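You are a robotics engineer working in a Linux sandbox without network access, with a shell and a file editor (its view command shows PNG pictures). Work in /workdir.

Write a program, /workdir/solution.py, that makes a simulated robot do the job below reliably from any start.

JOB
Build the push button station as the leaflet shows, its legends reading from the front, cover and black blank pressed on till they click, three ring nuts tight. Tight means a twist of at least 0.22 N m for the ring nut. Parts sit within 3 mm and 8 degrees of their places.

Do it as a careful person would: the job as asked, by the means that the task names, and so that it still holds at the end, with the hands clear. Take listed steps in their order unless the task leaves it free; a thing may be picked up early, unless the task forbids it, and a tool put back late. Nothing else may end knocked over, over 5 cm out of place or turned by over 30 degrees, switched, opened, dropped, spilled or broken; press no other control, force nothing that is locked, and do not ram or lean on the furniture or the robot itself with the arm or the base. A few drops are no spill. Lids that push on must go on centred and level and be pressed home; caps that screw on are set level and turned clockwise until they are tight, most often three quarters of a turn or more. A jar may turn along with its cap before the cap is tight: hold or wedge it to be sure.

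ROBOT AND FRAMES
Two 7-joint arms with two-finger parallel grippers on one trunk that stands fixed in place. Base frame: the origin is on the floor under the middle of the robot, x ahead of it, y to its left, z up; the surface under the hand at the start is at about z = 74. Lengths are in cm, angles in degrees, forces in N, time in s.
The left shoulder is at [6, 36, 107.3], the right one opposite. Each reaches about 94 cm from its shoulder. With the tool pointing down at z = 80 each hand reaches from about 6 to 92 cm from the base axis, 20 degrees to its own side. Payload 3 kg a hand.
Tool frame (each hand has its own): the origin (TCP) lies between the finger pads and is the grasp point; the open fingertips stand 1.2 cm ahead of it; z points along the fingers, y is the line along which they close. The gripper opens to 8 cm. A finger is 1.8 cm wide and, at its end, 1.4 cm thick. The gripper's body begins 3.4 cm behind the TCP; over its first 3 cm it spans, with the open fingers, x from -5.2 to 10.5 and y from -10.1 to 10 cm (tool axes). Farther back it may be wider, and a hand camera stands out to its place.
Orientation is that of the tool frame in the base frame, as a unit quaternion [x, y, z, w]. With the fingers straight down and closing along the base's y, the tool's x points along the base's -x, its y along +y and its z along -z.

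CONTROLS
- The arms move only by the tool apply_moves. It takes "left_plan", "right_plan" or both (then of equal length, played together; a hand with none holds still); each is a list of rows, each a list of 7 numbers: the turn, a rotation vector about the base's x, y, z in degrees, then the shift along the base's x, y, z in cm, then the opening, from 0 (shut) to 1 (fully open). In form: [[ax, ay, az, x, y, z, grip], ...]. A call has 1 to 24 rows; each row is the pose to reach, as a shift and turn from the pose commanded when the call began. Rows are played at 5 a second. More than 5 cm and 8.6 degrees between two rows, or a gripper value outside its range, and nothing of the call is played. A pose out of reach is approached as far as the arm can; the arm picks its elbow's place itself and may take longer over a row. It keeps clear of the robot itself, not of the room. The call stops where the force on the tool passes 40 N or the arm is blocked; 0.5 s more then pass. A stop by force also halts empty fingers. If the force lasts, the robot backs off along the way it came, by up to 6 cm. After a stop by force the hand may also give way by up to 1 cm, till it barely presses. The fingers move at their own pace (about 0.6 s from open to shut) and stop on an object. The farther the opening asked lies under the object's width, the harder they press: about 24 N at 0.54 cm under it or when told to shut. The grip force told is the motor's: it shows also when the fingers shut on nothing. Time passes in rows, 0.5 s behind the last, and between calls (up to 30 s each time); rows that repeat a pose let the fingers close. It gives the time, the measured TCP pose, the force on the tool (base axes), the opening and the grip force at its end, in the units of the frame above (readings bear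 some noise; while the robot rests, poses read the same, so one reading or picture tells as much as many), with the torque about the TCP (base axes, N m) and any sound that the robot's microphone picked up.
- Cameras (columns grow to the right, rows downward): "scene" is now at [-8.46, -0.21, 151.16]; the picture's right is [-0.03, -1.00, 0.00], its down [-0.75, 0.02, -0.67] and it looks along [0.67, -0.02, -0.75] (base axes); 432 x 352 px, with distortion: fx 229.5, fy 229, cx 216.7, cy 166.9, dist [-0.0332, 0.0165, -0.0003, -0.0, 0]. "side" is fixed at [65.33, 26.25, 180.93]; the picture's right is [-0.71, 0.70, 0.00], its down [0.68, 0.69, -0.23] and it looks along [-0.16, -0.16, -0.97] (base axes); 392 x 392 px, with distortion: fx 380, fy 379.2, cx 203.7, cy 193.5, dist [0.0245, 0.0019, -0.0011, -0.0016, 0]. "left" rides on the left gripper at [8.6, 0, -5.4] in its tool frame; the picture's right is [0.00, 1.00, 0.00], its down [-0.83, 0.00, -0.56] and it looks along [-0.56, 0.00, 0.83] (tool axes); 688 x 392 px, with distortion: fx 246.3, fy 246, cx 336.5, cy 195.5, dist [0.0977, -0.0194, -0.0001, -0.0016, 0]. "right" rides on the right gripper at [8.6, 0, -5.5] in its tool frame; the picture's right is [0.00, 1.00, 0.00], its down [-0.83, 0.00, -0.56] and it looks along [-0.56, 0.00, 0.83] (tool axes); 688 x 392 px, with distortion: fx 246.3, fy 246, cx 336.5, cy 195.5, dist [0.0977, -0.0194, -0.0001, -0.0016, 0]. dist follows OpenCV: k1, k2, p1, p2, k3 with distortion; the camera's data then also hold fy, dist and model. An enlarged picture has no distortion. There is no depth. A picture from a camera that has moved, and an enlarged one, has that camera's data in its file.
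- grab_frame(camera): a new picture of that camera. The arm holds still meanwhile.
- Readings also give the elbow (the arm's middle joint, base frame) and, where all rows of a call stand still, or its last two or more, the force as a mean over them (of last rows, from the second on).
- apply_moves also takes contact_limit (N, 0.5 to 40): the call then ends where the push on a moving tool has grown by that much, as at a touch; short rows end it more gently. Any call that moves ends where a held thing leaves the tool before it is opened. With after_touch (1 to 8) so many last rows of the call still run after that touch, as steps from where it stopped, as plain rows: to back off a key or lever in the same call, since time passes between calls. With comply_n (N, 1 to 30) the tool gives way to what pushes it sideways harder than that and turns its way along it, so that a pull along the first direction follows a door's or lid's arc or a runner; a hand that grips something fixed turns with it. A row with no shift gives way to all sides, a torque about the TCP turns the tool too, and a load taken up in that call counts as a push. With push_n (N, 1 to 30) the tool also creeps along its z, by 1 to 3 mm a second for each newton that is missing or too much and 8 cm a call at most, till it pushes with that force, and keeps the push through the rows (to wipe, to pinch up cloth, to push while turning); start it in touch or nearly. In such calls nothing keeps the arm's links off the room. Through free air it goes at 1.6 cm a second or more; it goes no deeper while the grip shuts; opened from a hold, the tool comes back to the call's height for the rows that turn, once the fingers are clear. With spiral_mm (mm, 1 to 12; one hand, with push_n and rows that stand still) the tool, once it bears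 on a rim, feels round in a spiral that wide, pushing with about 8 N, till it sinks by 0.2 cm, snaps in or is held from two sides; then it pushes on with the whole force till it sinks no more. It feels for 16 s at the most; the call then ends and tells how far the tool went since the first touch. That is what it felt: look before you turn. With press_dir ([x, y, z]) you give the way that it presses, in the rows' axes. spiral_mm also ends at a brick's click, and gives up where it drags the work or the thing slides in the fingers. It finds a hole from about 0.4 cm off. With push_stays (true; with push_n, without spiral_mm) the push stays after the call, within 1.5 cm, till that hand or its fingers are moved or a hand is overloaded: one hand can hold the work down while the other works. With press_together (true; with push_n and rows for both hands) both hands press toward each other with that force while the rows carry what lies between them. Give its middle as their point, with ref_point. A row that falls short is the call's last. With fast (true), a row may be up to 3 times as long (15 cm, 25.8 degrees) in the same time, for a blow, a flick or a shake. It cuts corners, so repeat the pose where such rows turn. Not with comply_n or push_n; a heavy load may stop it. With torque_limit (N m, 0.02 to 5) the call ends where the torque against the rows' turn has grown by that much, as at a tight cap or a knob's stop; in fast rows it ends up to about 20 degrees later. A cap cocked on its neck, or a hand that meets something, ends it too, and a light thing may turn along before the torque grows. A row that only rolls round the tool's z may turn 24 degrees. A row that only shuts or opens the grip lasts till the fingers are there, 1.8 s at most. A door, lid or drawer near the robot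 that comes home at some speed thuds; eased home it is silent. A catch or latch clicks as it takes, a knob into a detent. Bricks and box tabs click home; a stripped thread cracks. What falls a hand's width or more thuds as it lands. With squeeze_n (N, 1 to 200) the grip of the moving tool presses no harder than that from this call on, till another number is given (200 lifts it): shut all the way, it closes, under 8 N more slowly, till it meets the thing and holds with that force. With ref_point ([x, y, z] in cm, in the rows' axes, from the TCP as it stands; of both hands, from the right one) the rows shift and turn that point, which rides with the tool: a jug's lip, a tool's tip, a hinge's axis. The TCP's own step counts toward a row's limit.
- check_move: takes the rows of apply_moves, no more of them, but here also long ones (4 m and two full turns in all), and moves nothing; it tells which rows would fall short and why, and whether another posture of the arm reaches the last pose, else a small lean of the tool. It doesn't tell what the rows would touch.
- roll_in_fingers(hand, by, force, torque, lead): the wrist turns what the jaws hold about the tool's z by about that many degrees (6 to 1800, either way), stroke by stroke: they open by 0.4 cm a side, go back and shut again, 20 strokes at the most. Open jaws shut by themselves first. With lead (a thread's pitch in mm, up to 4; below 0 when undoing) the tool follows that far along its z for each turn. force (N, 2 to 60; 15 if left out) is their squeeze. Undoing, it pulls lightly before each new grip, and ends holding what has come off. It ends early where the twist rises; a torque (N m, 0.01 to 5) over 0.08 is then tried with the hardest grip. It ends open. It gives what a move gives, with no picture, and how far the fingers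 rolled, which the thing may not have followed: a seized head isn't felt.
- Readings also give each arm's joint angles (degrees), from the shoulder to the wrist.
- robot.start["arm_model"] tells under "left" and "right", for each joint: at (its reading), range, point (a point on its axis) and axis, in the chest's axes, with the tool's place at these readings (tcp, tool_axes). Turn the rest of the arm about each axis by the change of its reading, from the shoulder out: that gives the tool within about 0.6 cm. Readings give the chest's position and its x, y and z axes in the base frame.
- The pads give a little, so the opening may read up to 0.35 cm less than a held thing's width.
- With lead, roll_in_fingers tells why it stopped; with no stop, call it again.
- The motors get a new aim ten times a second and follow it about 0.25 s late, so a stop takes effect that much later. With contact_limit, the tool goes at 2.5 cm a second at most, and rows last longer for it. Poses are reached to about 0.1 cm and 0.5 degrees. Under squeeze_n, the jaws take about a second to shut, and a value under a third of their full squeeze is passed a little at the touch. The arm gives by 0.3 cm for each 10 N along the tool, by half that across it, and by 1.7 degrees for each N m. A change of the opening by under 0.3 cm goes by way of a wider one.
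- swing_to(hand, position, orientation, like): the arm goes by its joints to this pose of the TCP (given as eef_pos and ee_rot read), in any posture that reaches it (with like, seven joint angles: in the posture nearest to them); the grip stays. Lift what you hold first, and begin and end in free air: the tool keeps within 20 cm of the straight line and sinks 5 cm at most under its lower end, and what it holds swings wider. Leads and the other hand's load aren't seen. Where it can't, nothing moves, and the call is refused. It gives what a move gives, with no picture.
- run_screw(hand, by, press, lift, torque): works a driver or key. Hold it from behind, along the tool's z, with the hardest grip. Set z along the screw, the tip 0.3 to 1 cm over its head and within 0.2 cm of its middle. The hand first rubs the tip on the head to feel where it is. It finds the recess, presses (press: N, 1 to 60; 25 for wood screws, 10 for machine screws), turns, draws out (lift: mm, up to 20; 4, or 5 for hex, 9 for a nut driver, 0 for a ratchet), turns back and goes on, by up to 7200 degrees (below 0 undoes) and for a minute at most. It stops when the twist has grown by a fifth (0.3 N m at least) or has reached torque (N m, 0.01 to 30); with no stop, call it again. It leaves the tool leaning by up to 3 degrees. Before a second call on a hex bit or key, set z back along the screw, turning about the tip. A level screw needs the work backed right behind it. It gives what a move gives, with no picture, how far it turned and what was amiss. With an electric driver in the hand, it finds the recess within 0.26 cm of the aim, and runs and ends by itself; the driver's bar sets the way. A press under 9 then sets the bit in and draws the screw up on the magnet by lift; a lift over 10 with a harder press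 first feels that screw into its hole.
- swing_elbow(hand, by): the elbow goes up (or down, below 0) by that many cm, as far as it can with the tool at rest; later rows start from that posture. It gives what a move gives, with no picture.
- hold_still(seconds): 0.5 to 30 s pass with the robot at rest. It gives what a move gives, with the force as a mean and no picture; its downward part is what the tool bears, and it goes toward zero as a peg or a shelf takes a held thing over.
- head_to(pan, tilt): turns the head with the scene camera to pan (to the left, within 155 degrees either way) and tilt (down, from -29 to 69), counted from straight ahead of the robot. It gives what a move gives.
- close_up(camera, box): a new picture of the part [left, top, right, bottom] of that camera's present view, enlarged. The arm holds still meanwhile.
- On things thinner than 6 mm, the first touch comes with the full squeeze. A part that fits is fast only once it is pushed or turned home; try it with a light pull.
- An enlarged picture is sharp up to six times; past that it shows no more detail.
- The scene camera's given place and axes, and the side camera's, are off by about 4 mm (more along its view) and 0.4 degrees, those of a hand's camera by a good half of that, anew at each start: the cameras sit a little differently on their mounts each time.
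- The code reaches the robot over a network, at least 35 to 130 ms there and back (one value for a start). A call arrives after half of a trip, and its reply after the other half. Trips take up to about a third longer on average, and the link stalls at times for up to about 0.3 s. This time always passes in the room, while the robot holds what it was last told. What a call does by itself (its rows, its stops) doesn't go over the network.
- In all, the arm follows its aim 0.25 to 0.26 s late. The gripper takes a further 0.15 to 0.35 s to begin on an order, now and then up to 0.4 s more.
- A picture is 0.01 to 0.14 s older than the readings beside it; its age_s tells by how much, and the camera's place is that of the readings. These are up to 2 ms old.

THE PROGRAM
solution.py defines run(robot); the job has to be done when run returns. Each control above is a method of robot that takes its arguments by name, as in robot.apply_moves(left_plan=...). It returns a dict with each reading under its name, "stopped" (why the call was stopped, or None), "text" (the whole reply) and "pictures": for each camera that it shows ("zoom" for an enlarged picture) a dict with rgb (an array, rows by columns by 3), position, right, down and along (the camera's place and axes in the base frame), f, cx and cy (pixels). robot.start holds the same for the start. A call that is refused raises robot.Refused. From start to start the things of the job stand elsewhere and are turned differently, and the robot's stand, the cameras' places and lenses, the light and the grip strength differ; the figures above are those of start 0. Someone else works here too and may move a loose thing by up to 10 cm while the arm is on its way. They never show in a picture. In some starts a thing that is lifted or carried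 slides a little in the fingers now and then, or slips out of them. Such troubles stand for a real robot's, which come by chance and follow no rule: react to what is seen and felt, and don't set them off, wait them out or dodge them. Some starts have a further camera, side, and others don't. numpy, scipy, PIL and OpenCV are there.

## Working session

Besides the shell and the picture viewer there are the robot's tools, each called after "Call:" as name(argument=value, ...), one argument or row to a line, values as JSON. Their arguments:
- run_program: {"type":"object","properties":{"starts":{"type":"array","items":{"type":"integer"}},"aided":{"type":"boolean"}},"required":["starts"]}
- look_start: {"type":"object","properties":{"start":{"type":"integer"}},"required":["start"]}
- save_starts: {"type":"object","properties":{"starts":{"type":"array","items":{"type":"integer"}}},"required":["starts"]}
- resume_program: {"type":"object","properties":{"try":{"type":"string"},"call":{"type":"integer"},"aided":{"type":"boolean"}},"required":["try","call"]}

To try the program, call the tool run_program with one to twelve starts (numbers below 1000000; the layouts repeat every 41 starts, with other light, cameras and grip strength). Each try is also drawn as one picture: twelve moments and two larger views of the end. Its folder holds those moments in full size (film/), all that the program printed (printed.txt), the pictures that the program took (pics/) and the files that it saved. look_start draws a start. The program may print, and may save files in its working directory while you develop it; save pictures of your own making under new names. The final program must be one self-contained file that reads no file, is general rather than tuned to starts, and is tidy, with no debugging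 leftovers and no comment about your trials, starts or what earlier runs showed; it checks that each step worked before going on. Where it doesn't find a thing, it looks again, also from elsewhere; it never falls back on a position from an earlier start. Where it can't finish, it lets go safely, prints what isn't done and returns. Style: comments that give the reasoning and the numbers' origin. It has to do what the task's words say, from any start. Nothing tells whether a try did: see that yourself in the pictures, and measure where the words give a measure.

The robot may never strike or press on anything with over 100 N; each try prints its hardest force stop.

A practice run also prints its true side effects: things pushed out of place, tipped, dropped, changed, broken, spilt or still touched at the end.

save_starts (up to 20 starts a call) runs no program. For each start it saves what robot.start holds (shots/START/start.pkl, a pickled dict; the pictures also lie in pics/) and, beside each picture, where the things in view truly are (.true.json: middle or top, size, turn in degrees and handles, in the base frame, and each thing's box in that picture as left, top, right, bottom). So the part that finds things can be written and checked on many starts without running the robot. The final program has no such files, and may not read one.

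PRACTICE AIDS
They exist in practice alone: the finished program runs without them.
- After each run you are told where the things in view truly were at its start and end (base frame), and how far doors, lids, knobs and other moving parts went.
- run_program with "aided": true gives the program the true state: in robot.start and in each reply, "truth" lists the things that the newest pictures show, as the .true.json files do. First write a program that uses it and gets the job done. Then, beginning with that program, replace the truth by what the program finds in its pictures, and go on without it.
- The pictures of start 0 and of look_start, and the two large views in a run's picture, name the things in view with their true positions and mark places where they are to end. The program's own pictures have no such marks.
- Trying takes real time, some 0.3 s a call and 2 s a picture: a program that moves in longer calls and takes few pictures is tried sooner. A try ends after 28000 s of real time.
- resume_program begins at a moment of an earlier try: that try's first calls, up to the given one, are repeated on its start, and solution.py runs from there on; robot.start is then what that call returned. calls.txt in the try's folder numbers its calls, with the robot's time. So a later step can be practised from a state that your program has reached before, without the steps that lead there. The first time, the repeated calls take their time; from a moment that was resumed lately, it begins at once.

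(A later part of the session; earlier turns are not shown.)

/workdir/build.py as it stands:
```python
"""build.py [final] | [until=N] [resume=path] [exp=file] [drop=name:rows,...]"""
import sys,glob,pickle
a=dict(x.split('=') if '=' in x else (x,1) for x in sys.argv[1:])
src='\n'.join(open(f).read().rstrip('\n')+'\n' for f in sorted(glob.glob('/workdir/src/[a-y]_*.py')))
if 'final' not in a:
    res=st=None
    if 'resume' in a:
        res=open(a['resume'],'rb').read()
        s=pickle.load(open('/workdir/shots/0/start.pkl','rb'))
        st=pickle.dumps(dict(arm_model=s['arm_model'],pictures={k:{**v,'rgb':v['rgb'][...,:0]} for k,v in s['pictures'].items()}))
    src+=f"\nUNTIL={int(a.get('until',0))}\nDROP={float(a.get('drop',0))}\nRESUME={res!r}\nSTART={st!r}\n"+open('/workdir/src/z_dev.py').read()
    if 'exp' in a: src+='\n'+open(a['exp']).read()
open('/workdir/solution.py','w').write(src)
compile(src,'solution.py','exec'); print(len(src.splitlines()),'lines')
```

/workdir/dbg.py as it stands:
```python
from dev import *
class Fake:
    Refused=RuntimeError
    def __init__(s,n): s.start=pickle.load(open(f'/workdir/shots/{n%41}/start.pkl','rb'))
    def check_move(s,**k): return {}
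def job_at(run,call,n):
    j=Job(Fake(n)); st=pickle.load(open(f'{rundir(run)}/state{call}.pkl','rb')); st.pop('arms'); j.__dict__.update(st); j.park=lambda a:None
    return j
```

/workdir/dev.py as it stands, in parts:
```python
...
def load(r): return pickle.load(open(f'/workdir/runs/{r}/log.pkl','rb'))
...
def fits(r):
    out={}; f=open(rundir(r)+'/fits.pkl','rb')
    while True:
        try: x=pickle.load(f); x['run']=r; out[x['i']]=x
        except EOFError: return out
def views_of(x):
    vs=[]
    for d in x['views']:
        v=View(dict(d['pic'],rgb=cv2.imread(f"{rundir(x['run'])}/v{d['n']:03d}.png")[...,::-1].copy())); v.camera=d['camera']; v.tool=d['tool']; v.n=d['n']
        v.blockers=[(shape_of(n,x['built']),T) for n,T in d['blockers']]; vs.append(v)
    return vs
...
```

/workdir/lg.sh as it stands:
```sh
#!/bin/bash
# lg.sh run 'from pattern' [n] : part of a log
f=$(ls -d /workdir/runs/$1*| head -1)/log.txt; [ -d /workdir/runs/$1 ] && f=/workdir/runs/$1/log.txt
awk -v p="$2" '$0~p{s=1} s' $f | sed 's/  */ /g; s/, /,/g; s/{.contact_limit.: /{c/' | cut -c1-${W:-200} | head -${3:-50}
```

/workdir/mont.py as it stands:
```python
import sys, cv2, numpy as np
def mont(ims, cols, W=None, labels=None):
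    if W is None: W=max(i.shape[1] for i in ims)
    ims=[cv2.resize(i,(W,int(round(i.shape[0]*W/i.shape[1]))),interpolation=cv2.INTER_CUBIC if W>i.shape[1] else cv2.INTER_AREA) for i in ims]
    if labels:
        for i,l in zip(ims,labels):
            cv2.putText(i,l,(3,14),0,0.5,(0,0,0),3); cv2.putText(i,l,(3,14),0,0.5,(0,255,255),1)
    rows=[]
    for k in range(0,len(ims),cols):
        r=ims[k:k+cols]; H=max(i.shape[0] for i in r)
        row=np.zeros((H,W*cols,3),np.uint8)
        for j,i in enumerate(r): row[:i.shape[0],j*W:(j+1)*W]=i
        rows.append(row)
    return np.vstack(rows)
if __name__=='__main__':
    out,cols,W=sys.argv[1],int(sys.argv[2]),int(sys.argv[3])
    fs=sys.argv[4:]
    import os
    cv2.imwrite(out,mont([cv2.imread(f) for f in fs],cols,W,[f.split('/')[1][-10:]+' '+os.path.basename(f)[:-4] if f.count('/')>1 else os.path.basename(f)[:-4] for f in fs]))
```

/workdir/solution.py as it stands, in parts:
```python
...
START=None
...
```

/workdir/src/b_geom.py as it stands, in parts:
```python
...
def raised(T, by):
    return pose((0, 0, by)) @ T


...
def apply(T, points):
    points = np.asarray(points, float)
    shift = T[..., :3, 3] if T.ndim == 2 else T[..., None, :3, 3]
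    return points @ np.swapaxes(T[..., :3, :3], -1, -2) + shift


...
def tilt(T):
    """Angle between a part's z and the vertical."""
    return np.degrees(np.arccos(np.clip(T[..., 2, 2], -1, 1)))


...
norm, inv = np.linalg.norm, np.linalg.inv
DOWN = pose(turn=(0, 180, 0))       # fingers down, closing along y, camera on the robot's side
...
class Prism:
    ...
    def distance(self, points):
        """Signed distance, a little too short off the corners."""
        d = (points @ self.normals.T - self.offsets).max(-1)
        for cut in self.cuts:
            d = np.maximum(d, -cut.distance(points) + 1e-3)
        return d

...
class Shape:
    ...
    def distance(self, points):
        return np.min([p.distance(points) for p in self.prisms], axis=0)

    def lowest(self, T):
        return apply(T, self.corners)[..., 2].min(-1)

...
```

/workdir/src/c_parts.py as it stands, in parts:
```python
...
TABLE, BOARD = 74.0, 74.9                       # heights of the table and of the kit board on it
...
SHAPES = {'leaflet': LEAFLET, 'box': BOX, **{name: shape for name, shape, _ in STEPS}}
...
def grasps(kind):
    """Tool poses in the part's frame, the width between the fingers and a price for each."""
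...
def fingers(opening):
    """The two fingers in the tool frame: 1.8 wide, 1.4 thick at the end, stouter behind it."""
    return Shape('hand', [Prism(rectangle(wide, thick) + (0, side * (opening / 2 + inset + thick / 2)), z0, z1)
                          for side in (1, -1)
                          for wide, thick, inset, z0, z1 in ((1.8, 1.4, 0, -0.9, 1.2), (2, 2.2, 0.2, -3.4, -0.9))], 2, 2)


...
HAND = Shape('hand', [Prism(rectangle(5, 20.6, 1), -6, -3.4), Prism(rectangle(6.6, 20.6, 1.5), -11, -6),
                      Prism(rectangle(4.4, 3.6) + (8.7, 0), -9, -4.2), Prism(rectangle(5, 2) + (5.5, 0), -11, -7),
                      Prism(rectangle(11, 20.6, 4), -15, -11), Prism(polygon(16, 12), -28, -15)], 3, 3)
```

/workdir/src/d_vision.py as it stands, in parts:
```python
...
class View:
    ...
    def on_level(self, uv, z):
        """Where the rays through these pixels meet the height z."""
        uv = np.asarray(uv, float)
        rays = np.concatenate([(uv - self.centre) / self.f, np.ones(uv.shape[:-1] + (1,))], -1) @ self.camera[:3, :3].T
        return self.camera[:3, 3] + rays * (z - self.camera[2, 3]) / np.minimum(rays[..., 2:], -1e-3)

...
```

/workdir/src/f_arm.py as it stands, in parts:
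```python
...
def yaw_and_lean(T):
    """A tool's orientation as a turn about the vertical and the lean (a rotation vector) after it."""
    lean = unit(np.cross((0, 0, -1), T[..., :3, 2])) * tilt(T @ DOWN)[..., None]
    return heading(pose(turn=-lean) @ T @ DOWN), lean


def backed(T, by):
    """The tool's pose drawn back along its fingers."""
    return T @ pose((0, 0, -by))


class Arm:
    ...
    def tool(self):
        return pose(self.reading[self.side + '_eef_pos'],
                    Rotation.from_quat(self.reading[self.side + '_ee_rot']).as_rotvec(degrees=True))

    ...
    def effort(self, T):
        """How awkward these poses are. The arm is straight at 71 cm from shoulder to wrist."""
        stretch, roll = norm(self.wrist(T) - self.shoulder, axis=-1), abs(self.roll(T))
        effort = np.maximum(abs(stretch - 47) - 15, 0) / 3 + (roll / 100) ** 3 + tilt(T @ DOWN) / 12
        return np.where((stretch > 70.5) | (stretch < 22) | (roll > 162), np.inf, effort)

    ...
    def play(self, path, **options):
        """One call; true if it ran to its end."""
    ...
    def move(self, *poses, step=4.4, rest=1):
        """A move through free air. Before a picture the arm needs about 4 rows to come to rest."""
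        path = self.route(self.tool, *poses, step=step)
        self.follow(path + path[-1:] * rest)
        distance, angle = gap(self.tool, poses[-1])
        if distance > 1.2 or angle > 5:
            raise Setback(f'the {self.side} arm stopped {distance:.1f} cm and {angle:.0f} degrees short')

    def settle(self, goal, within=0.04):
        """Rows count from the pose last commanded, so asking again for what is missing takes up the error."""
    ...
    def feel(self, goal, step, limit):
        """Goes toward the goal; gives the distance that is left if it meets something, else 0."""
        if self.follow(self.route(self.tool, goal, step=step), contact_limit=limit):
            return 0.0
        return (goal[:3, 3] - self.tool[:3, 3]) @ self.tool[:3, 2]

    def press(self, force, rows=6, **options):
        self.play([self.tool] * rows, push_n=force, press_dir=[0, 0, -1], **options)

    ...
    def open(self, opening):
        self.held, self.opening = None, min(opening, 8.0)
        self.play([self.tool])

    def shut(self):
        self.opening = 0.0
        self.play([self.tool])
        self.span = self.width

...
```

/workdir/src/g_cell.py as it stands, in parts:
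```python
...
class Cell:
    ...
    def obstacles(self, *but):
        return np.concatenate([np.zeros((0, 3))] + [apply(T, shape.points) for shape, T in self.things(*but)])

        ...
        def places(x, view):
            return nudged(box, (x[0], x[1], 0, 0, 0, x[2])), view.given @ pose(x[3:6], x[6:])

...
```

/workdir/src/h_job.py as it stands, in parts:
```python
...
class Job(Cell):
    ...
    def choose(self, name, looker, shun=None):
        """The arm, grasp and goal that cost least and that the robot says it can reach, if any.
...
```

```bash
cd /workdir; for f in runs/0{1[2-9],2}*/log.txt; do grep -B1 -E "left the tool|has slid" $f | grep -E "left the tool|slid" | sed -E "s/F \[.*STOP//; s/^/$(basename $(dirname $f)) /" | cut -c1-150; done 2>/dev/null; sed -n '258p;259p' runs/024_start6/calls.txt | cut -c1-600; grep -E "heard" runs/024_start[136]/log.txt | grep spiral | sed -E "s/.*since the first touch//"; W=230 ./lg.sh 024_start6 'INSERT white nut' 28 | tail -16;  W=230 ./lg.sh 024_start3 'GRIP green nut' 24
```

```text
016_start2 [71 124s]   travel.move r 7  [37.45 14.19 83.12] y141.4 l0.3  stopped in row 1 (right hand): the held thing left the tool; the commanded po
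016_start2 [128 194s]   travel.move l 9  [49.08 17.93 83.  ] y-89.7 l0.3  stopped in row 9 (left hand): the held thing left the tool; the commanded po
019_start3 [65 120s]   travel.move l 16  [69.04 14.28 92.5 ] y-88.5 l0.7  row 7 (left hand): the held thing left the tool 
019_start3 [126 217s]   pick.move r 4  [64.84 -2.93 80.41] y90.4 l0.2  row 4 (right hand): the held thing left the tool 
019_start3 [342 583s]   travel.move r 13  [52.79 -6.05 86.64] y0.3 l0.6  row 11 (right hand): the held thing left the tool 
021_start1 [67 115s]   carry.move l 17  [55.27 19.2  84.03] y-0.7 l0.5  row 11 (left hand): the held thing left the tool 
021_start2 [76 138s]   carry.move r 17  [39.02  0.14 82.46] y106.8 l0.3  row 11 (right hand): the held thing left the tool 
021_start6 [156 247s]   carry.move r 24  [32.8  -4.59 82.06] y65.0 l10.0  row 16 (right hand): the held thing left the tool 
024_start2 [46 88s]   carry.move l 20  [47.58  1.66 86.78] y-0.2 l0.4  row 20 (left hand): the held thing left the tool 
024_start3 [223 356s]   carry.move r 24  [52.68  7.   86.74] y45.0 l0.3  row 24 (right hand): the held thing left the tool 
024_start7 [177 274s]   carry.move r 24  [ 52.78 -16.91  85.41] y0.2 l0.5  row 23 (right hand): the held thing left the tool 
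258 393.2 s roll_in_fingers
259 449.4 s roll_in_fingers
': [0.0, 0.0, -0.08], 'heard': 'snap'}
': [-0.12, 0.02, -1.57], 'heard': 'snap'}
': [-0.04, 0.08, -0.46], 'heard': 'snap'}
': [-0.08, -0.05, -0.27], 'heard': 'snap'}
[253 383s] lower.settle r 2 [42.63 -3.23 83.57] y45.1 l0.0 F [0.3,0.5,-0.2] Tz 0.04 w 3.65 
[254 384s] lower.settle r 2 [42.63 -3.23 83.57] y45.5 l0.0 F [0.3,-0.2,0.2] Tz 0.02 w 3.65 
[255 385s] lower.settle r 2 [42.63 -3.23 83.57] y45.6 l0.0 F [0.0,-0.1,0.3] Tz 0.0 w 3.65 
[256 388s] lower.feel r 13 {c4} [42.65 -3.18 82.3 ] y45.5 l0.5 F [-1.1,-0.7,0.3] Tz -0.02 w 3.65 STOP row 13 (right hand): contact 
[256 388s] FASTEN white nut right (wall 381)
[257 390s] fasten.press r 6 {'push_n': 4,'press_dir': [0,0,-1]} [42.66 -3.18 82.3 ] y45.6 l0.3 F [-3.0,-0.2,3.4] Tz 0.03 w 3.65 
[258 393s] roll 720 [42.69,-3.18,82.3] {'stopped': 'it has come off its thread and is still held','t': 393.2,'heard': 'pop','fingers rolled': 11.0,'strokes': 1} w 3.75
[259 449s] roll 720 [42.57,-3.28,82.04] {'stopped': None,'t': 449.4,'fingers rolled': 720.0,'strokes': 6} w 5.76
[260 491s] roll 720 [42.54,-3.35,81.95] {'stopped': 'the twist at the wrist rose to the torque asked for','t': 491.3,'heard': 'snap','fingers rolled': 360.0,'strokes': 5} w 5.71
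[261 493s] let_go.open r 1 [42.54 -3.35 81.95] y71.2 l0.7 F [0.2,0.3,-0.2] Tz 0.0 w 5.78 
[262 494s] fasten.let_go r 5 [42.36 -3.28 85.47] y71.2 l0.7 F [-0.5,0.1,0.5] Tz 0.0 w 5.78 
[263 496s] let_go.move r 4 [42.33 -3.33 88.28] y71.2 l0.7 F [1.0,-0.3,-0.3] Tz 0.02 w 5.78 
[263 496s] CHECK white nut right (wall 547)
[264 496s] picture v44 tool differs [0.06 0.04 0.01] 0.10
[264 496s] fit#110 see_station station v[44] q0.55 d[0. 0.02 0. ] r[ 0. 0. -0.45] -> [ 42.97 -12.94 74.9 ] h-0.0 t0.0 err [-0.02 0.06 0. ] true y-90.0 t0
[264 496s] fit#111 best_fit white nut v[44] q0.54 d[-0.01 -0.01 -0. ] r[-0.23 0.03 -8.78] -> [42.57 -3.17 80.05] h171.7 t0.2 err [-0.03 0.03 -0.05] true y-100.0 t0
[255 491s] GRIP green nut (wall 572)
[256 496s] travel.move r 12 [ 60.08 -28.57 83.01] y46.6 l0.3 F [0.1,0.3,-0.8] Tz 0.0 w 5.0 J [20,23,-12,128,9,29,-45] 
[257 496s] picture v48 tool differs [0.05 0.02 0.03] 0.07
[257 496s] fit#119 grip white nut v[48] q0.51 d[ 0. -0.01 -0.02] r[ 0.18 -0.37 -1.92] -> [ 60. -28.57 74.95] h-45.2 t0.5 err [-0.01 0.13 0.05] true y-90.0 t0
[257 496s] fit#120 best_fit white nut v[47,48] q0.51 d[0.02 0.01 0. ] r[ 0. -0. -1.65] -> [ 60.01 -28.55 74.9 ] h-44.9 t0.0 err [0.01 0.15 0. ] true y-90.0 t0
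[257 496s] fit#121 wide white nut v[47,48] q0.56 d[ 0. -0.01 -0.02] r[ 0.21 -0.39 -1.87] -> [ 60. -28.56 74.95] h-45.1 t0.5 err [-0. 0.13 0.05] true y-90.0 t0
[258 497s] grip.move r 2 [ 59.92 -28.57 79.79] y44.9 l0.6 F [0.6,-0.6,-0.2] Tz 0.0 w 5.0 
[259 499s] grip.feel r 9 {c4} [ 60.06 -28.61 76.37] y45.0 l0.6 F [-0.8,-0.1,0.1] Tz 0.0 w 5.0 
[260 500s] grip.settle r 2 [ 60.06 -28.59 76.39] y45.0 l0.6 F [0.3,-0.2,-0.6] Tz 0.0 w 5.0 
[261 502s] grip.shut r 1 [ 60.01 -28.51 76.36] y44.9 l0.4 F [-0.5,-1.3,0.2] Tz 0.01 w 0.0 
[261 502s] SETBACK Setback the fingers shut to 0.0 cm on the green nut
[261 502s] FREE_HANDS (wall 578)
[262 504s] free_hands.open r 1 [ 60.01 -28.51 76.36] y44.9 l0.4 F [0.3,-0.4,1.1] Tz 0.02 w 1.01 
[263 507s] free_hands r 6 {c15} [ 59.95 -28.5 82.37] y45.0 l0.5 F [-0.5,-0.3,0.5] Tz 0.02 w 1.01 
[263 507s] FIT green nut (wall 580)
[263 507s] LOCATE green nut (wall 580)
[265 510s] travel.move r 11 [ 57.24 -28.65 86.56] y-0.2 l0.1 F [-0.3,-0.2,0.3] Tz -0.01 w 1.01 J [29,16,-20,134,10,32,1] 
[266 510s] sight#122 white nut v49 [0.49,0.06,0.05] [ 61.82 -35.02 74.99] h38.9 t0.2 err [-0.08 0.08 0.09] true y-96.0 t0
[266 510s] fit#123 see_neighbours white nut v[49] q0.58 d[-0.04 0.02 0.05] r[-0.07 -0.56 -0.04] -> [ 54.95 -34.75 74.98] h-44.7 t0.9 err [-0.04 0.15 0.08] true y-90.0 t0
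[266 510s] CHOOSE green nut right (wall 583)
[267 510s] plan right pick [ 61.82 -35.02 76.37] y-51.1 l0.2 place [52.6 0.14 81.43] y44.8 l0.0 FINAL
[267 510s] GRIP green nut (wall 584)
[268 514s] travel.move r 12 [ 61.88 -34.99 82.88] y-50.9 l0.3 F [0.3,0.2,-0.5] Tz 0.03 w 5.0 J [30,28,-27,124,23,33,36] 
[269 514s] picture v50 tool differs [-0.03 0.01 0.01] 0.08
```

```bash
cd /workdir; for s in 1 3 4; do awk '/FIT blank/{s=1} s' runs/024_start$s/log.txt | grep -oE "heard': '[a-z, ]+" | cut -c10- | tr '\n' '|'; echo; done; W=200 ./lg.sh 024_start3 'SETBACK.*white nut slipped' 14 | grep -v differs; cat > t.py <<'E'
from dev import *
ims=[];lab=[]
for r,n in (('024_start2',15),('024_start7',37),('024_start3',43),('024_start7',34)):
    ims.append(cv2.imread(f'runs/{r}/v{n:03d}.png')); lab.append(f'{r} v{n}')
cv2.imwrite('tmp/m.png',mont(ims,2,688,lab))
E
./py t.py
```

```text
snap, pop|pop, snap|snap, pop|snap|pop|snap|pop|snap|pop|snap|pop|snap|pop|snap|pop|snap|pop, pop|snap|snap, pop|snap|
snap|pop|snap|pop|snap, pop|snap|pop|snap|pop|snap, pop|snap, pop|pop, snap|snap, pop|snap|pop|snap|pop|snap, pop|
snap|pop|snap|pop|snap|pop|snap, pop|snap|pop|snap|pop|snap|pop|snap|
[223 356s] SETBACK Setback the white nut slipped out of the fingers
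[223 356s] FREE_HANDS (wall 351)
[224 357s] free_hands.open r 1 [52.67 7. 86.75] y45.1 l0.3 F [-0.2,-0.4,0.5] Tz -0.04 w 0.99 
[224 357s] FIT white nut (wall 352)
[224 357s] LOCATE white nut (wall 352)
[225 362s] travel.move r 22 [ 29. -63.07 105.28] y0.0 l0.2 F [0.0,0.8,0.3] Tz -0.01 w 0.99 J [-5,-44,-41,152,-30,67,-24] 
[227 367s] travel.move l 19 [49.99 7.03 86.3 ] y0.0 l0.3 F [0.0,0.3,0.3] Tz 0.04 w 3.77 J [13,17,20,132,-11,32,41] 
[228 367s] sight#106 white nut v43 [0.56,0.0] [43.89 0.9 74.89] h-84.4 t0.1 err [-0.01 0. -0.01] true y-130.0 t0
[228 367s] CHOOSE white nut left (wall 360)
[229 367s] plan left pick [43.89 0.9 76.27] y5.6 l0.1 place [52.58 6.89 81.43] y-0.0 l0.0 FINAL
[229 367s] GRIP white nut (wall 361)
[230 370s] travel.move l 7 [43.89 0.84 82.76] y5.6 l0.3 F [-0.3,-0.9,-0.7] Tz 0.01 w 4.94 J [22,21,19,133,-15,28,59] 
[231 370s] fit#107 grip white nut v[44] q0.68 d[0.06 0.02 0.14] r[ 0.37 -0.14 -0.53] -> [43.95 0.92 75.02] h-85.0 t0.4 err [0.05 0.02 0.12] true y-130.0 t0
```

View /workdir/tmp/m.png

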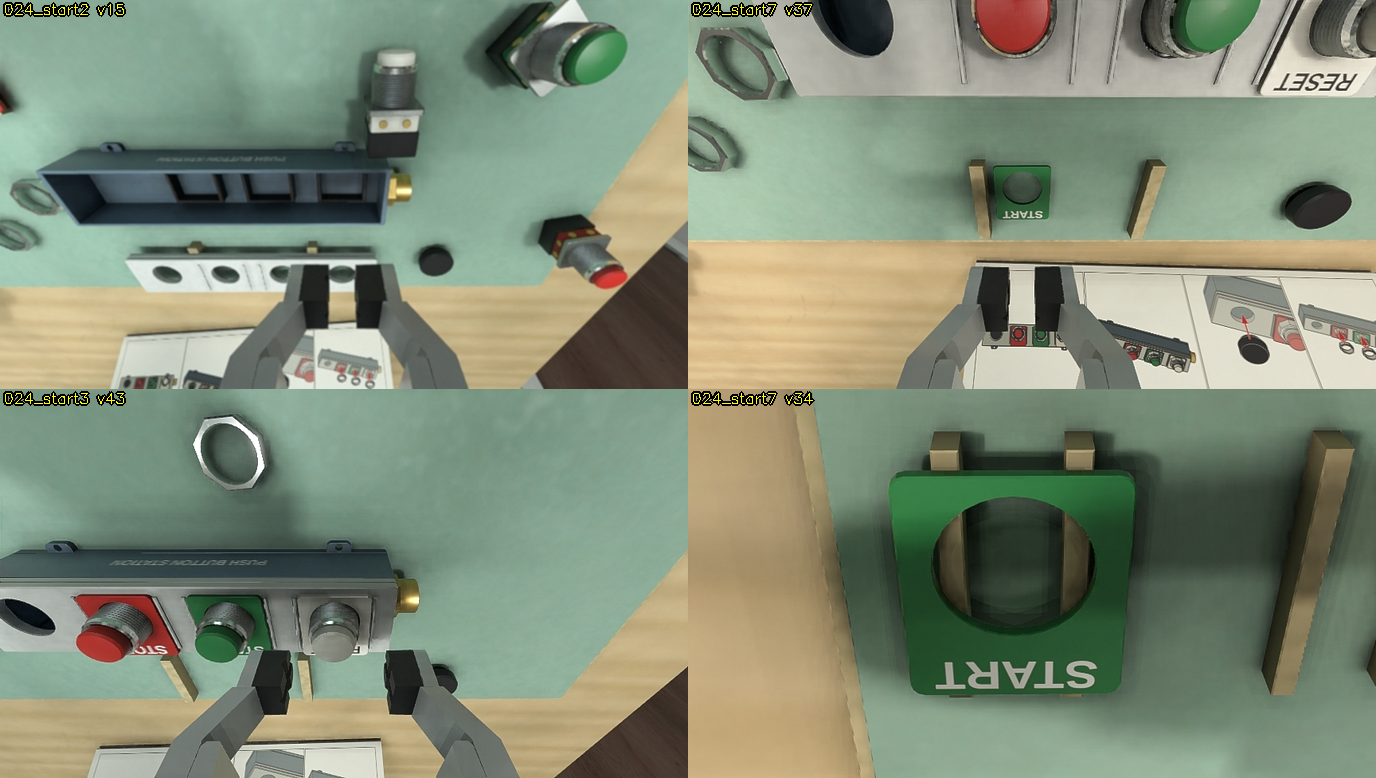

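```bash
cd /workdir; cat > tmp/e1.py <<'E'
def _run(robot):
    robot.start['pictures'] = _pk.loads(START)['pictures']
    s=[]; arm=Arm(robot,'left',s); T0=arm.tool
    def say(w): print(w, arm.tool[:3,3], arm.reading['left_wrist_force'], s[:]); s.clear()
    def tap():
        arm.open(4.6); say('open'); arm.move(raised(T0,3),step=.7); say('up'); arm.shut(); arm.feel(raised(T0,.3),.2,3); say('touch')
        for f in (6,12,20,30):
            arm.press(f,8); say(f'press {f}')
        arm.move(raised(T0,3),step=.7); say('up')
    tap()
    arm.open(4.6); arm.move(T0,step=.7); arm.settle(T0); arm.shut(); say('grip')
    for k in range(8):
        arm.play([raised(arm.tool,.06)]*3); say('pull')
        if arm.tool[2,3]>T0[2,3]+.35: break
    tap()
E
python3 build.py exp=tmp/e1.py resume=runs/024_start4/state289.pkl
```

```text
1640 lines
```

Call:
resume_program(
  try="024_start4",
  call=311,
  aided=true,
)

```text
start 4: the program ran to its end; ended at 824 s after 28 calls; force stops 2, the hardest at 40 N; side effects: none; picture: runs/025_start4/film.png
truly, at the start (base frame, cm): white button operator middle [41.9, 25.6, 78.3], turned 163.0 degrees; white legend plate middle [44.0, -23.0, 75.9], turned -90.0 degrees; green button operator middle [39.0, 33.7, 78.3], turned -31.0 degrees; green legend plate middle [44.0, -30.0, 75.9], turned -90.0 degrees; red button operator middle [56.4, 25.3, 78.3], turned 151.0 degrees; red legend plate middle [44.0, -16.0, 75.9], turned -90.0 degrees; station cover middle [64.8, 2.0, 76.5], turned -90.0 degrees; ring nut middle [53.8, -15.9, 75.4], turned 14.0 degrees; ring nut middle [60.0, -23.7, 75.4], turned -90.0 degrees; ring nut middle [55.0, -29.9, 75.4], turned -90.0 degrees; black hole blank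 middle [63.2, 20.1, 75.7], turned -4.0 degrees; station box middle [53.0, 3.0, 76.8], turned -90.0 degrees; green kit board middle [54.0, 2.0, 75.0], turned -90.0 degrees; leaflet middle [88.3, 2.7, 87.3], turned -75.0 degrees
truly, at the end (base frame, cm): white button operator middle [52.6, 11.7, 79.0], turned 178.0 degrees; white legend plate middle [53.2, 11.7, 79.9], turned -89.0 degrees; green button operator middle [52.6, 5.2, 79.0], turned -91.0 degrees; green legend plate middle [53.2, 5.2, 79.9], turned -89.0 degrees; red button operator middle [52.6, -1.3, 78.9], turned 88.0 degrees; red legend plate middle [53.2, -1.3, 79.9], turned -89.0 degrees; station cover middle [53.0, 1.9, 79.1], turned -90.0 degrees; ring nut middle [52.6, -1.3, 80.7], turned 61.0 degrees; ring nut middle [52.6, 5.2, 80.6], turned -148.0 degrees; ring nut middle [52.6, 11.7, 80.6], turned -58.0 degrees; black hole blank middle [52.7, -7.8, 79.9], turned 16.0 degrees; station box middle [53.0, 2.9, 76.8], turned -90.0 degrees; green kit board middle [54.0, 2.0, 75.0], turned -90.0 degrees; leaflet middle [88.3, 2.7, 87.3], turned -75.0 degrees; blue work shirt middle [66.7, -47.7, 78.4]
open [52.6  -7.76 81.41] [0.0, -0.1, 0.7] []
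up [52.67 -7.67 84.43] [-0.4, -0.3, -0.4] []
touch [52.74 -7.77 82.06] [0.1, 0.1, 0.1] ['snap', 'pop']
press 6 [52.73 -7.79 82.01] [-2.6, 1.3, 6.4] ['snap']
press 12 [52.74 -7.8  81.99] [-3.2, 3.9, 13.3] ['pop']
press 20 [52.77 -7.83 81.99] [-7.6, 6.9, 20.8] []
press 30 [52.8  -7.83 81.99] [0.5, 0.3, 0.9] []
up [52.72 -7.77 84.41] [0.1, -1.0, 0.4] ['snap']
grip [52.66 -7.8  81.45] [0.3, -2.7, 0.3] []
pull [52.66 -7.8  81.45] [0.1, -2.4, 0.2] []
pull [52.64 -7.79 81.45] [0.1, -2.9, -0.1] ['pop']
pull [52.68 -7.8  81.45] [-1.3, -0.6, -0.4] []
pull [52.71 -7.78 81.66] [0.0, -0.2, -1.6] ['pop']
pull [52.69 -7.81 81.74] [0.1, -0.1, 1.0] ['snap']
pull [52.7  -7.81 81.74] [-0.7, 0.0, 0.3] []
pull [52.7  -7.78 81.81] [-0.8, 0.0, -0.1] []
open [52.7  -7.78 81.8 ] [0.0, 0.1, 0.6] []
up [52.67 -7.79 84.39] [0.5, 0.5, -0.2] []
touch [52.7 -7.8 82. ] [0.7, 0.5, 0.0] ['snap']
press 6 [52.71 -7.8  81.99] [-2.1, 2.6, 6.8] []
press 12 [52.71 -7.81 81.99] [-2.5, 3.7, 11.7] []
press 20 [52.72 -7.82 81.97] [0.6, 1.2, 6.5] ['pop']
press 30 [52.73 -7.81 81.98] [-0.7, 1.7, 3.0] []
up [52.77 -7.79 84.43] [0.5, -0.5, 0.8] ['snap']
t 823.9 wall 47
```

```bash
cd /workdir; cat > t.py <<'E'
from dbg import *
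j=job_at('024_start2',47,2); name='white operator'; F=fits('024_start2'); T=F[20]['R']; j.places[name]=T
print(T, apply(T,(0,0,6.8)))
holds,widths,prices=grasps('operator'); pts=j.obstacles(name); floor=min(SHAPES[name].lowest(T),BOARD)
for arm in j.arms:
  e=np.maximum(arm.effort(T@holds),arm.effort(backed(T@holds,5)))
  for k in np.flatnonzero((e<np.inf)&(tilt(T@holds@DOWN)<62)&(abs((T@holds)[:,2,1])<.3)):
    G=T@holds[k]; y,l=yaw_and_lean(G); local=apply(inv(G),pts)
    print(arm.side,round(y),l,G[:3,3],'slant',round(tilt(holds[k]@DOWN)),'eff %.1f'%e[k],'hand %.2f low %.2f tips %.2f tiplow %.2f'%(HAND.distance(local).min(),HAND.lowest(G)-BOARD,fingers(4.2).distance(local).min(),fingers(4.2).lowest(G)-floor))
t=time.time(); print(j.choose(name,j.arms[0]),time.time()-t)
E
./py t.py; grep -c "  check" runs/024_start2/log.txt
```

```text
[[-0.046  0.025 -0.999 44.501]
 [-0.038 -0.999 -0.024  5.569]
 [-0.998  0.037  0.047 76.528]
 [ 0.     0.     0.     1.   ]] [37.71   5.408 76.845]
left -177 [  0.104 -57.352   0.   ] [39.129  5.442 76.779] slant 30 eff 5.3 hand -0.61 low 1.27 tips 1.32 tiplow 0.54
left -178 [ -0.636 -42.366  -0.   ] [39.133  5.442 76.779] slant 45 eff 4.7 hand -1.29 low 2.37 tips 1.32 tiplow 0.45
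left -178 [ -1.061 -32.372  -0.   ] [39.193  5.443 76.776] slant 55 eff 3.9 hand -1.29 low 3.07 tips 1.32 tiplow 0.45
left -178 [ -1.607 -17.378  -0.   ] [39.362  5.447 76.768] slant 70 eff 2.1 hand -1.29 low 4.02 tips 1.32 tiplow 0.52
left -179 [-2.18   2.618  0.   ] [39.717  5.456 76.751] slant 90 eff 1.1 hand -1.30 low 4.77 tips 1.32 tiplow 0.68
left -179 [-2.652 27.62   0.   ] [39.802  5.458 76.747] slant 115 eff 3.4 hand -1.45 low 0.44 tips 1.32 tiplow 0.43
left 3 [  0.104 -57.352   0.   ] [39.129  5.442 76.779] slant 30 eff 6.7 hand -0.61 low -5.09 tips 1.32 tiplow 0.54
left 2 [ -0.636 -42.366  -0.   ] [39.133  5.442 76.779] slant 45 eff 5.6 hand -1.29 low -2.42 tips 1.32 tiplow 0.45
left 2 [ -1.061 -32.372  -0.   ] [39.193  5.443 76.776] slant 55 eff 4.6 hand -1.29 low -0.47 tips 1.32 tiplow 0.45
left 2 [ -1.607 -17.378  -0.   ] [39.362  5.447 76.768] slant 70 eff 2.4 hand -1.29 low 2.56 tips 1.32 tiplow 0.52
left 1 [-2.18   2.618  0.   ] [39.717  5.456 76.751] slant 90 eff 0.9 hand -1.30 low 4.77 tips 1.32 tiplow 0.68
left 1 [-2.652 27.62   0.   ] [39.802  5.458 76.747] slant 115 eff 2.8 hand -0.34 low 3.35 tips 1.32 tiplow 0.43
right -177 [  0.104 -57.352   0.   ] [39.129  5.442 76.779] slant 30 eff 5.1 hand -0.61 low 1.27 tips 1.32 tiplow 0.54
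right -178 [ -0.636 -42.366  -0.   ] [39.133  5.442 76.779] slant 45 eff 3.9 hand -1.29 low 2.37 tips 1.32 tiplow 0.45
right -178 [ -1.061 -32.372  -0.   ] [39.193  5.443 76.776] slant 55 eff 3.1 hand -1.29 low 3.07 tips 1.32 tiplow 0.45
right -178 [ -1.607 -17.378  -0.   ] [39.362  5.447 76.768] slant 70 eff 2.0 hand -1.29 low 4.02 tips 1.32 tiplow 0.52
right -179 [-2.18   2.618  0.   ] [39.717  5.456 76.751] slant 90 eff 0.9 hand -1.30 low 4.77 tips 1.32 tiplow 0.68
right -179 [-2.652 27.62   0.   ] [39.802  5.458 76.747] slant 115 eff 3.1 hand -1.45 low 0.44 tips 1.32 tiplow 0.43
right 3 [  0.104 -57.352   0.   ] [39.129  5.442 76.779] slant 30 eff 6.4 hand -0.61 low -5.09 tips 1.32 tiplow 0.54
right 2 [ -0.636 -42.366  -0.   ] [39.133  5.442 76.779] slant 45 eff 4.9 hand -1.29 low -2.42 tips 1.32 tiplow 0.45
right 2 [ -1.061 -32.372  -0.   ] [39.193  5.443 76.776] slant 55 eff 4.0 hand -1.29 low -0.47 tips 1.32 tiplow 0.45
right 2 [ -1.607 -17.378  -0.   ] [39.362  5.447 76.768] slant 70 eff 2.5 hand -1.29 low 2.56 tips 1.32 tiplow 0.52
right 1 [-2.18   2.618  0.   ] [39.717  5.456 76.751] slant 90 eff 1.1 hand -1.30 low 4.77 tips 1.32 tiplow 0.68
right 1 [-2.652 27.62   0.   ] [39.802  5.458 76.747] slant 115 eff 3.0 hand -0.34 low 3.35 tips 1.32 tiplow 0.43
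None 1.353750228881836
130
```

```bash
cd /workdir; W=260 ./lg.sh 024_start2 'sight#27' 14; grep "  check" runs/024_start2/log.txt | sed -E 's/^[^ ]+ [^ ]+//; s/[0-9.]+/N/g' | sort | uniq -c | sort -rn | head -5 | cut -c1-260
```

```text
[71 134s] sight#27 white operator v18 [0.43,0.43] [44.42 5.31 76.62] h-162.3 t88.5 err [ 0.13 -0.14 -0.09] true y2.0 t88
[71 134s] CHOOSE white operator right (wall 119)
[72 134s] check right hand would fall short: row 3,4,5,6 (row 3: the arm would meet the robot's body; short by 0.3 cm and 49.0 degrees; another posture of the arm reaches the last pose)
[73 140s] travel.move r 21 [ 29.11 -63.05 105.23] y-0.2 l0.2 F [-0.6,0.8,0.1] Tz 0.01 w 4.3 J [-60,-34,10,154,6,60,-55] 
[74 140s] check left hand would fall short: row 1,2,3,4,5,6,7,8,9 (row 1: joint 2,4 at its end (1 is at the shoulder); short by 3.5 cm and 11.0 degrees; another posture of the arm reaches the last pose)
[75 140s] check right hand would fall short: row 1,2,3,4,5,6,7,8 (row 1: joint 2,4 at its end (1 is at the shoulder); short by 6.1 cm and 16.0 degrees; another posture of the arm reaches the last pose)
[76 140s] check left hand would fall short: row 1,2,3,4,5,6,7 (row 1: joint 2,4 at its end (1 is at the shoulder); short by 3.5 cm and 11.0 degrees; another posture of the arm reaches the last pose)
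[77 140s] check right hand would fall short: row 1,2,3,4,5,6 (row 1: joint 2,4 at its end (1 is at the shoulder); short by 6.1 cm and 16.0 degrees; another posture of the arm reaches the last pose)
[78 140s] check left hand would fall short: row 1,2,3,4,5,6,7,8 (row 1: joint 2,4 at its end (1 is at the shoulder); short by 3.5 cm and 11.0 degrees; another posture of the arm reaches the last pose)
[79 140s] check right hand would fall short: row 1,2,3,4,5,6 (row 1: joint 2,4 at its end (1 is at the shoulder); short by 6.1 cm and 16.0 degrees; another posture of the arm reaches the last pose)
[80 140s] check right hand would fall short: row 1,2,3,4,5,6 (row 1: joint 2,4 at its end (1 is at the shoulder); short by 6.1 cm and 16.0 degrees; another posture of the arm reaches the last pose)
[81 140s] check right hand would fall short: row 1,2,3,4,5,6 (row 1: joint 2,4 at its end (1 is at the shoulder); short by 6.1 cm and 16.0 degrees; another posture of the arm reaches the last pose)
[82 140s] check right hand would fall short: row 1,2,3,4,5,6 (row 1: joint 2,4 at its end (1 is at the shoulder); short by 6.1 cm and 16.0 degrees; another posture of the arm reaches the last pose)
[83 140s] check right hand would fall short: row 1,2,3,4,5,6 (row 1: joint 2,4 at its end (1 is at the shoulder); short by 6.1 cm and 16.0 degrees; another posture of the arm reaches the last pose)
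     88    check right hand would fall short: row N, N, N, N, N, N (row N: joint N, N at its end (N is at the shoulder); short by N cm and N degrees; another posture of the arm reaches the last pose)
     10    check right hand would fall short: row N, N, N, N, N, N, N (row N: joint N, N at its end (N is at the shoulder); short by N cm and N degrees; another posture of the arm reaches the last pose)
     10    check left hand would fall short: row N, N, N, N, N, N, N (row N: joint N, N at its end (N is at the shoulder); short by N cm and N degrees; another posture of the arm reaches the last pose)
      8    check right hand would fall short: row N, N, N, N, N, N, N, N (row N: joint N, N at its end (N is at the shoulder); short by N cm and N degrees; another posture of the arm reaches the last pose)
      5    check left hand would fall short: row N, N, N, N, N, N, N, N, N (row N: joint N, N at its end (N is at the shoulder); short by N cm and N degrees; another posture of the arm reaches the last pose)
```

```bash
cd /workdir; cat > t.py <<'E'
from dev import *
s=pickle.load(open('shots/0/start.pkl','rb'))
for side in ('left','right'):
  m=s['arm_model'][side]
  for k,v in m.items(): print(side,k,np.round(np.array(v,float),2).tolist() if not isinstance(v,str) else v)
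print(s['chest position'],s['left_joint angles'],s['right_joint angles'])
E
./py t.py
```

```text
left at [8.21, -0.69, 5.14, 129.58, 0.07, 51.11, 13.31]
left range [[-164.0, 164.0], [-99.0, 99.0], [-164.0, 164.0], [6.0, 174.0], [-164.0, 164.0], [-33.0, 179.0], [-209.0, 119.0]]
left point [[6.0, 36.0, 0.0], [6.0, 36.0, 0.0], [5.63, 36.05, 31.6], [13.65, 34.15, 31.7], [47.77, 26.07, 14.01], [47.77, 26.07, 14.01], [56.34, 24.04, 3.31]]
left axis [[0.0, 0.0, -1.0], [0.14, 0.99, 0.0], [0.01, -0.0, -1.0], [0.23, 0.97, 0.0], [-0.76, 0.18, 0.63], [0.23, 0.97, 0.0], [0.0, -0.0, 1.0]]
left slides [0.0, 0.0, 0.0, 0.0, 0.0, 0.0, 0.0]
left tcp [56.34, 24.04, -6.69]
left tool_axes [[-1.0, 0.0, 0.0], [0.0, 1.0, 0.0], [0.0, 0.0, -1.0]]
right at [14.68, 6.26, 4.83, 114.5, -0.61, 59.26, 19.79]
right range [[-164.0, 164.0], [-99.0, 99.0], [-164.0, 164.0], [6.0, 174.0], [-164.0, 164.0], [-33.0, 179.0], [-209.0, 119.0]]
right point [[6.0, -36.0, 0.0], [6.0, -36.0, 0.0], [9.33, -35.13, 31.41], [17.06, -32.38, 30.51], [52.12, -19.86, 17.98], [52.12, -19.86, 17.98], [60.4, -16.88, 7.28]]
right axis [[0.0, 0.0, 1.0], [-0.25, 0.97, 0.0], [0.11, 0.03, 0.99], [-0.33, 0.94, 0.01], [0.81, 0.29, -0.51], [-0.34, 0.94, 0.0], [0.0, 0.0, -1.0]]
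right slides [0.0, 0.0, 0.0, 0.0, 0.0, 0.0, 0.0]
right tcp [60.4, -16.88, -2.72]
right tool_axes [[-1.0, 0.0, -0.0], [0.0, 1.0, 0.0], [0.0, 0.0, -1.0]]
[0.01, -0.0, 107.29] [8.2, -0.7, 5.1, 129.6, 0.1, 51.1, 13.3] [14.7, 6.3, 4.8, 114.5, -0.6, 59.3, 19.8]
```

```bash
cd /workdir; cat > t.py <<'E'
from dev import *
F=fits('024_start3'); x=F[106]; v=views_of(x)[0]; B=[T for n,T in x['known'] if n=='box'][0]
for z in (0,.3): print(apply(inv(B),v.on_level(np.array([(47,158),(76,158),(52,150),(74,150),(326,158),(352,158),(328,150),(350,150)])-(0,-1),BOARD+z))[:,:2].round(2).tolist())
ims=[]
for r,i in (('024_start3',None),):
    for n in (3,4,5): ims.append(cv2.imread(f'runs/{r}/v{n:03d}.png'))
ims.append(cv2.resize(cv2.imread('runs/024_start3/v043.png')[120:218,20:192],None,fx=4,fy=4,interpolation=cv2.INTER_CUBIC))
cv2.imwrite('tmp/m.png',mont(ims,2,688,['a','b','c','d']))
E
./py t.py
```

```text
[[-2.83, -11.54], [-2.82, -9.41], [-3.47, -10.76], [-3.46, -9.18], [-2.72, 8.98], [-2.71, 10.9], [-3.36, 9.15], [-3.36, 10.74]]
[[-2.98, -11.16], [-2.97, -9.07], [-3.61, -10.4], [-3.6, -8.84], [-2.87, 9.0], [-2.86, 10.89], [-3.5, 9.16], [-3.5, 10.73]][ WARN:0@0.356] global loadsave.cpp:275 findDecoder imread_('runs/024_start3/v003.png'): can't open/read file: check file path/integrity
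Traceback (most recent call last):
  File "/workdir/t.py", line 8, in <module>
    cv2.imwrite('tmp/m.png',mont(ims,2,688,['a','b','c','d']))
                            ~~~~^^^^^^^^^^^^^^^^^^^^^^^^^^^^^
  File "/workdir/mont.py", line 4, in mont
    ims=[cv2.resize(i,(W,int(round(i.shape[0]*W/i.shape[1]))),interpolation=cv2.INTER_CUBIC if W>i.shape[1] else cv2.INTER_AREA) for i in ims]
                                   ^^^^^^^
AttributeError: 'NoneType' object has no attribute 'shape'
```

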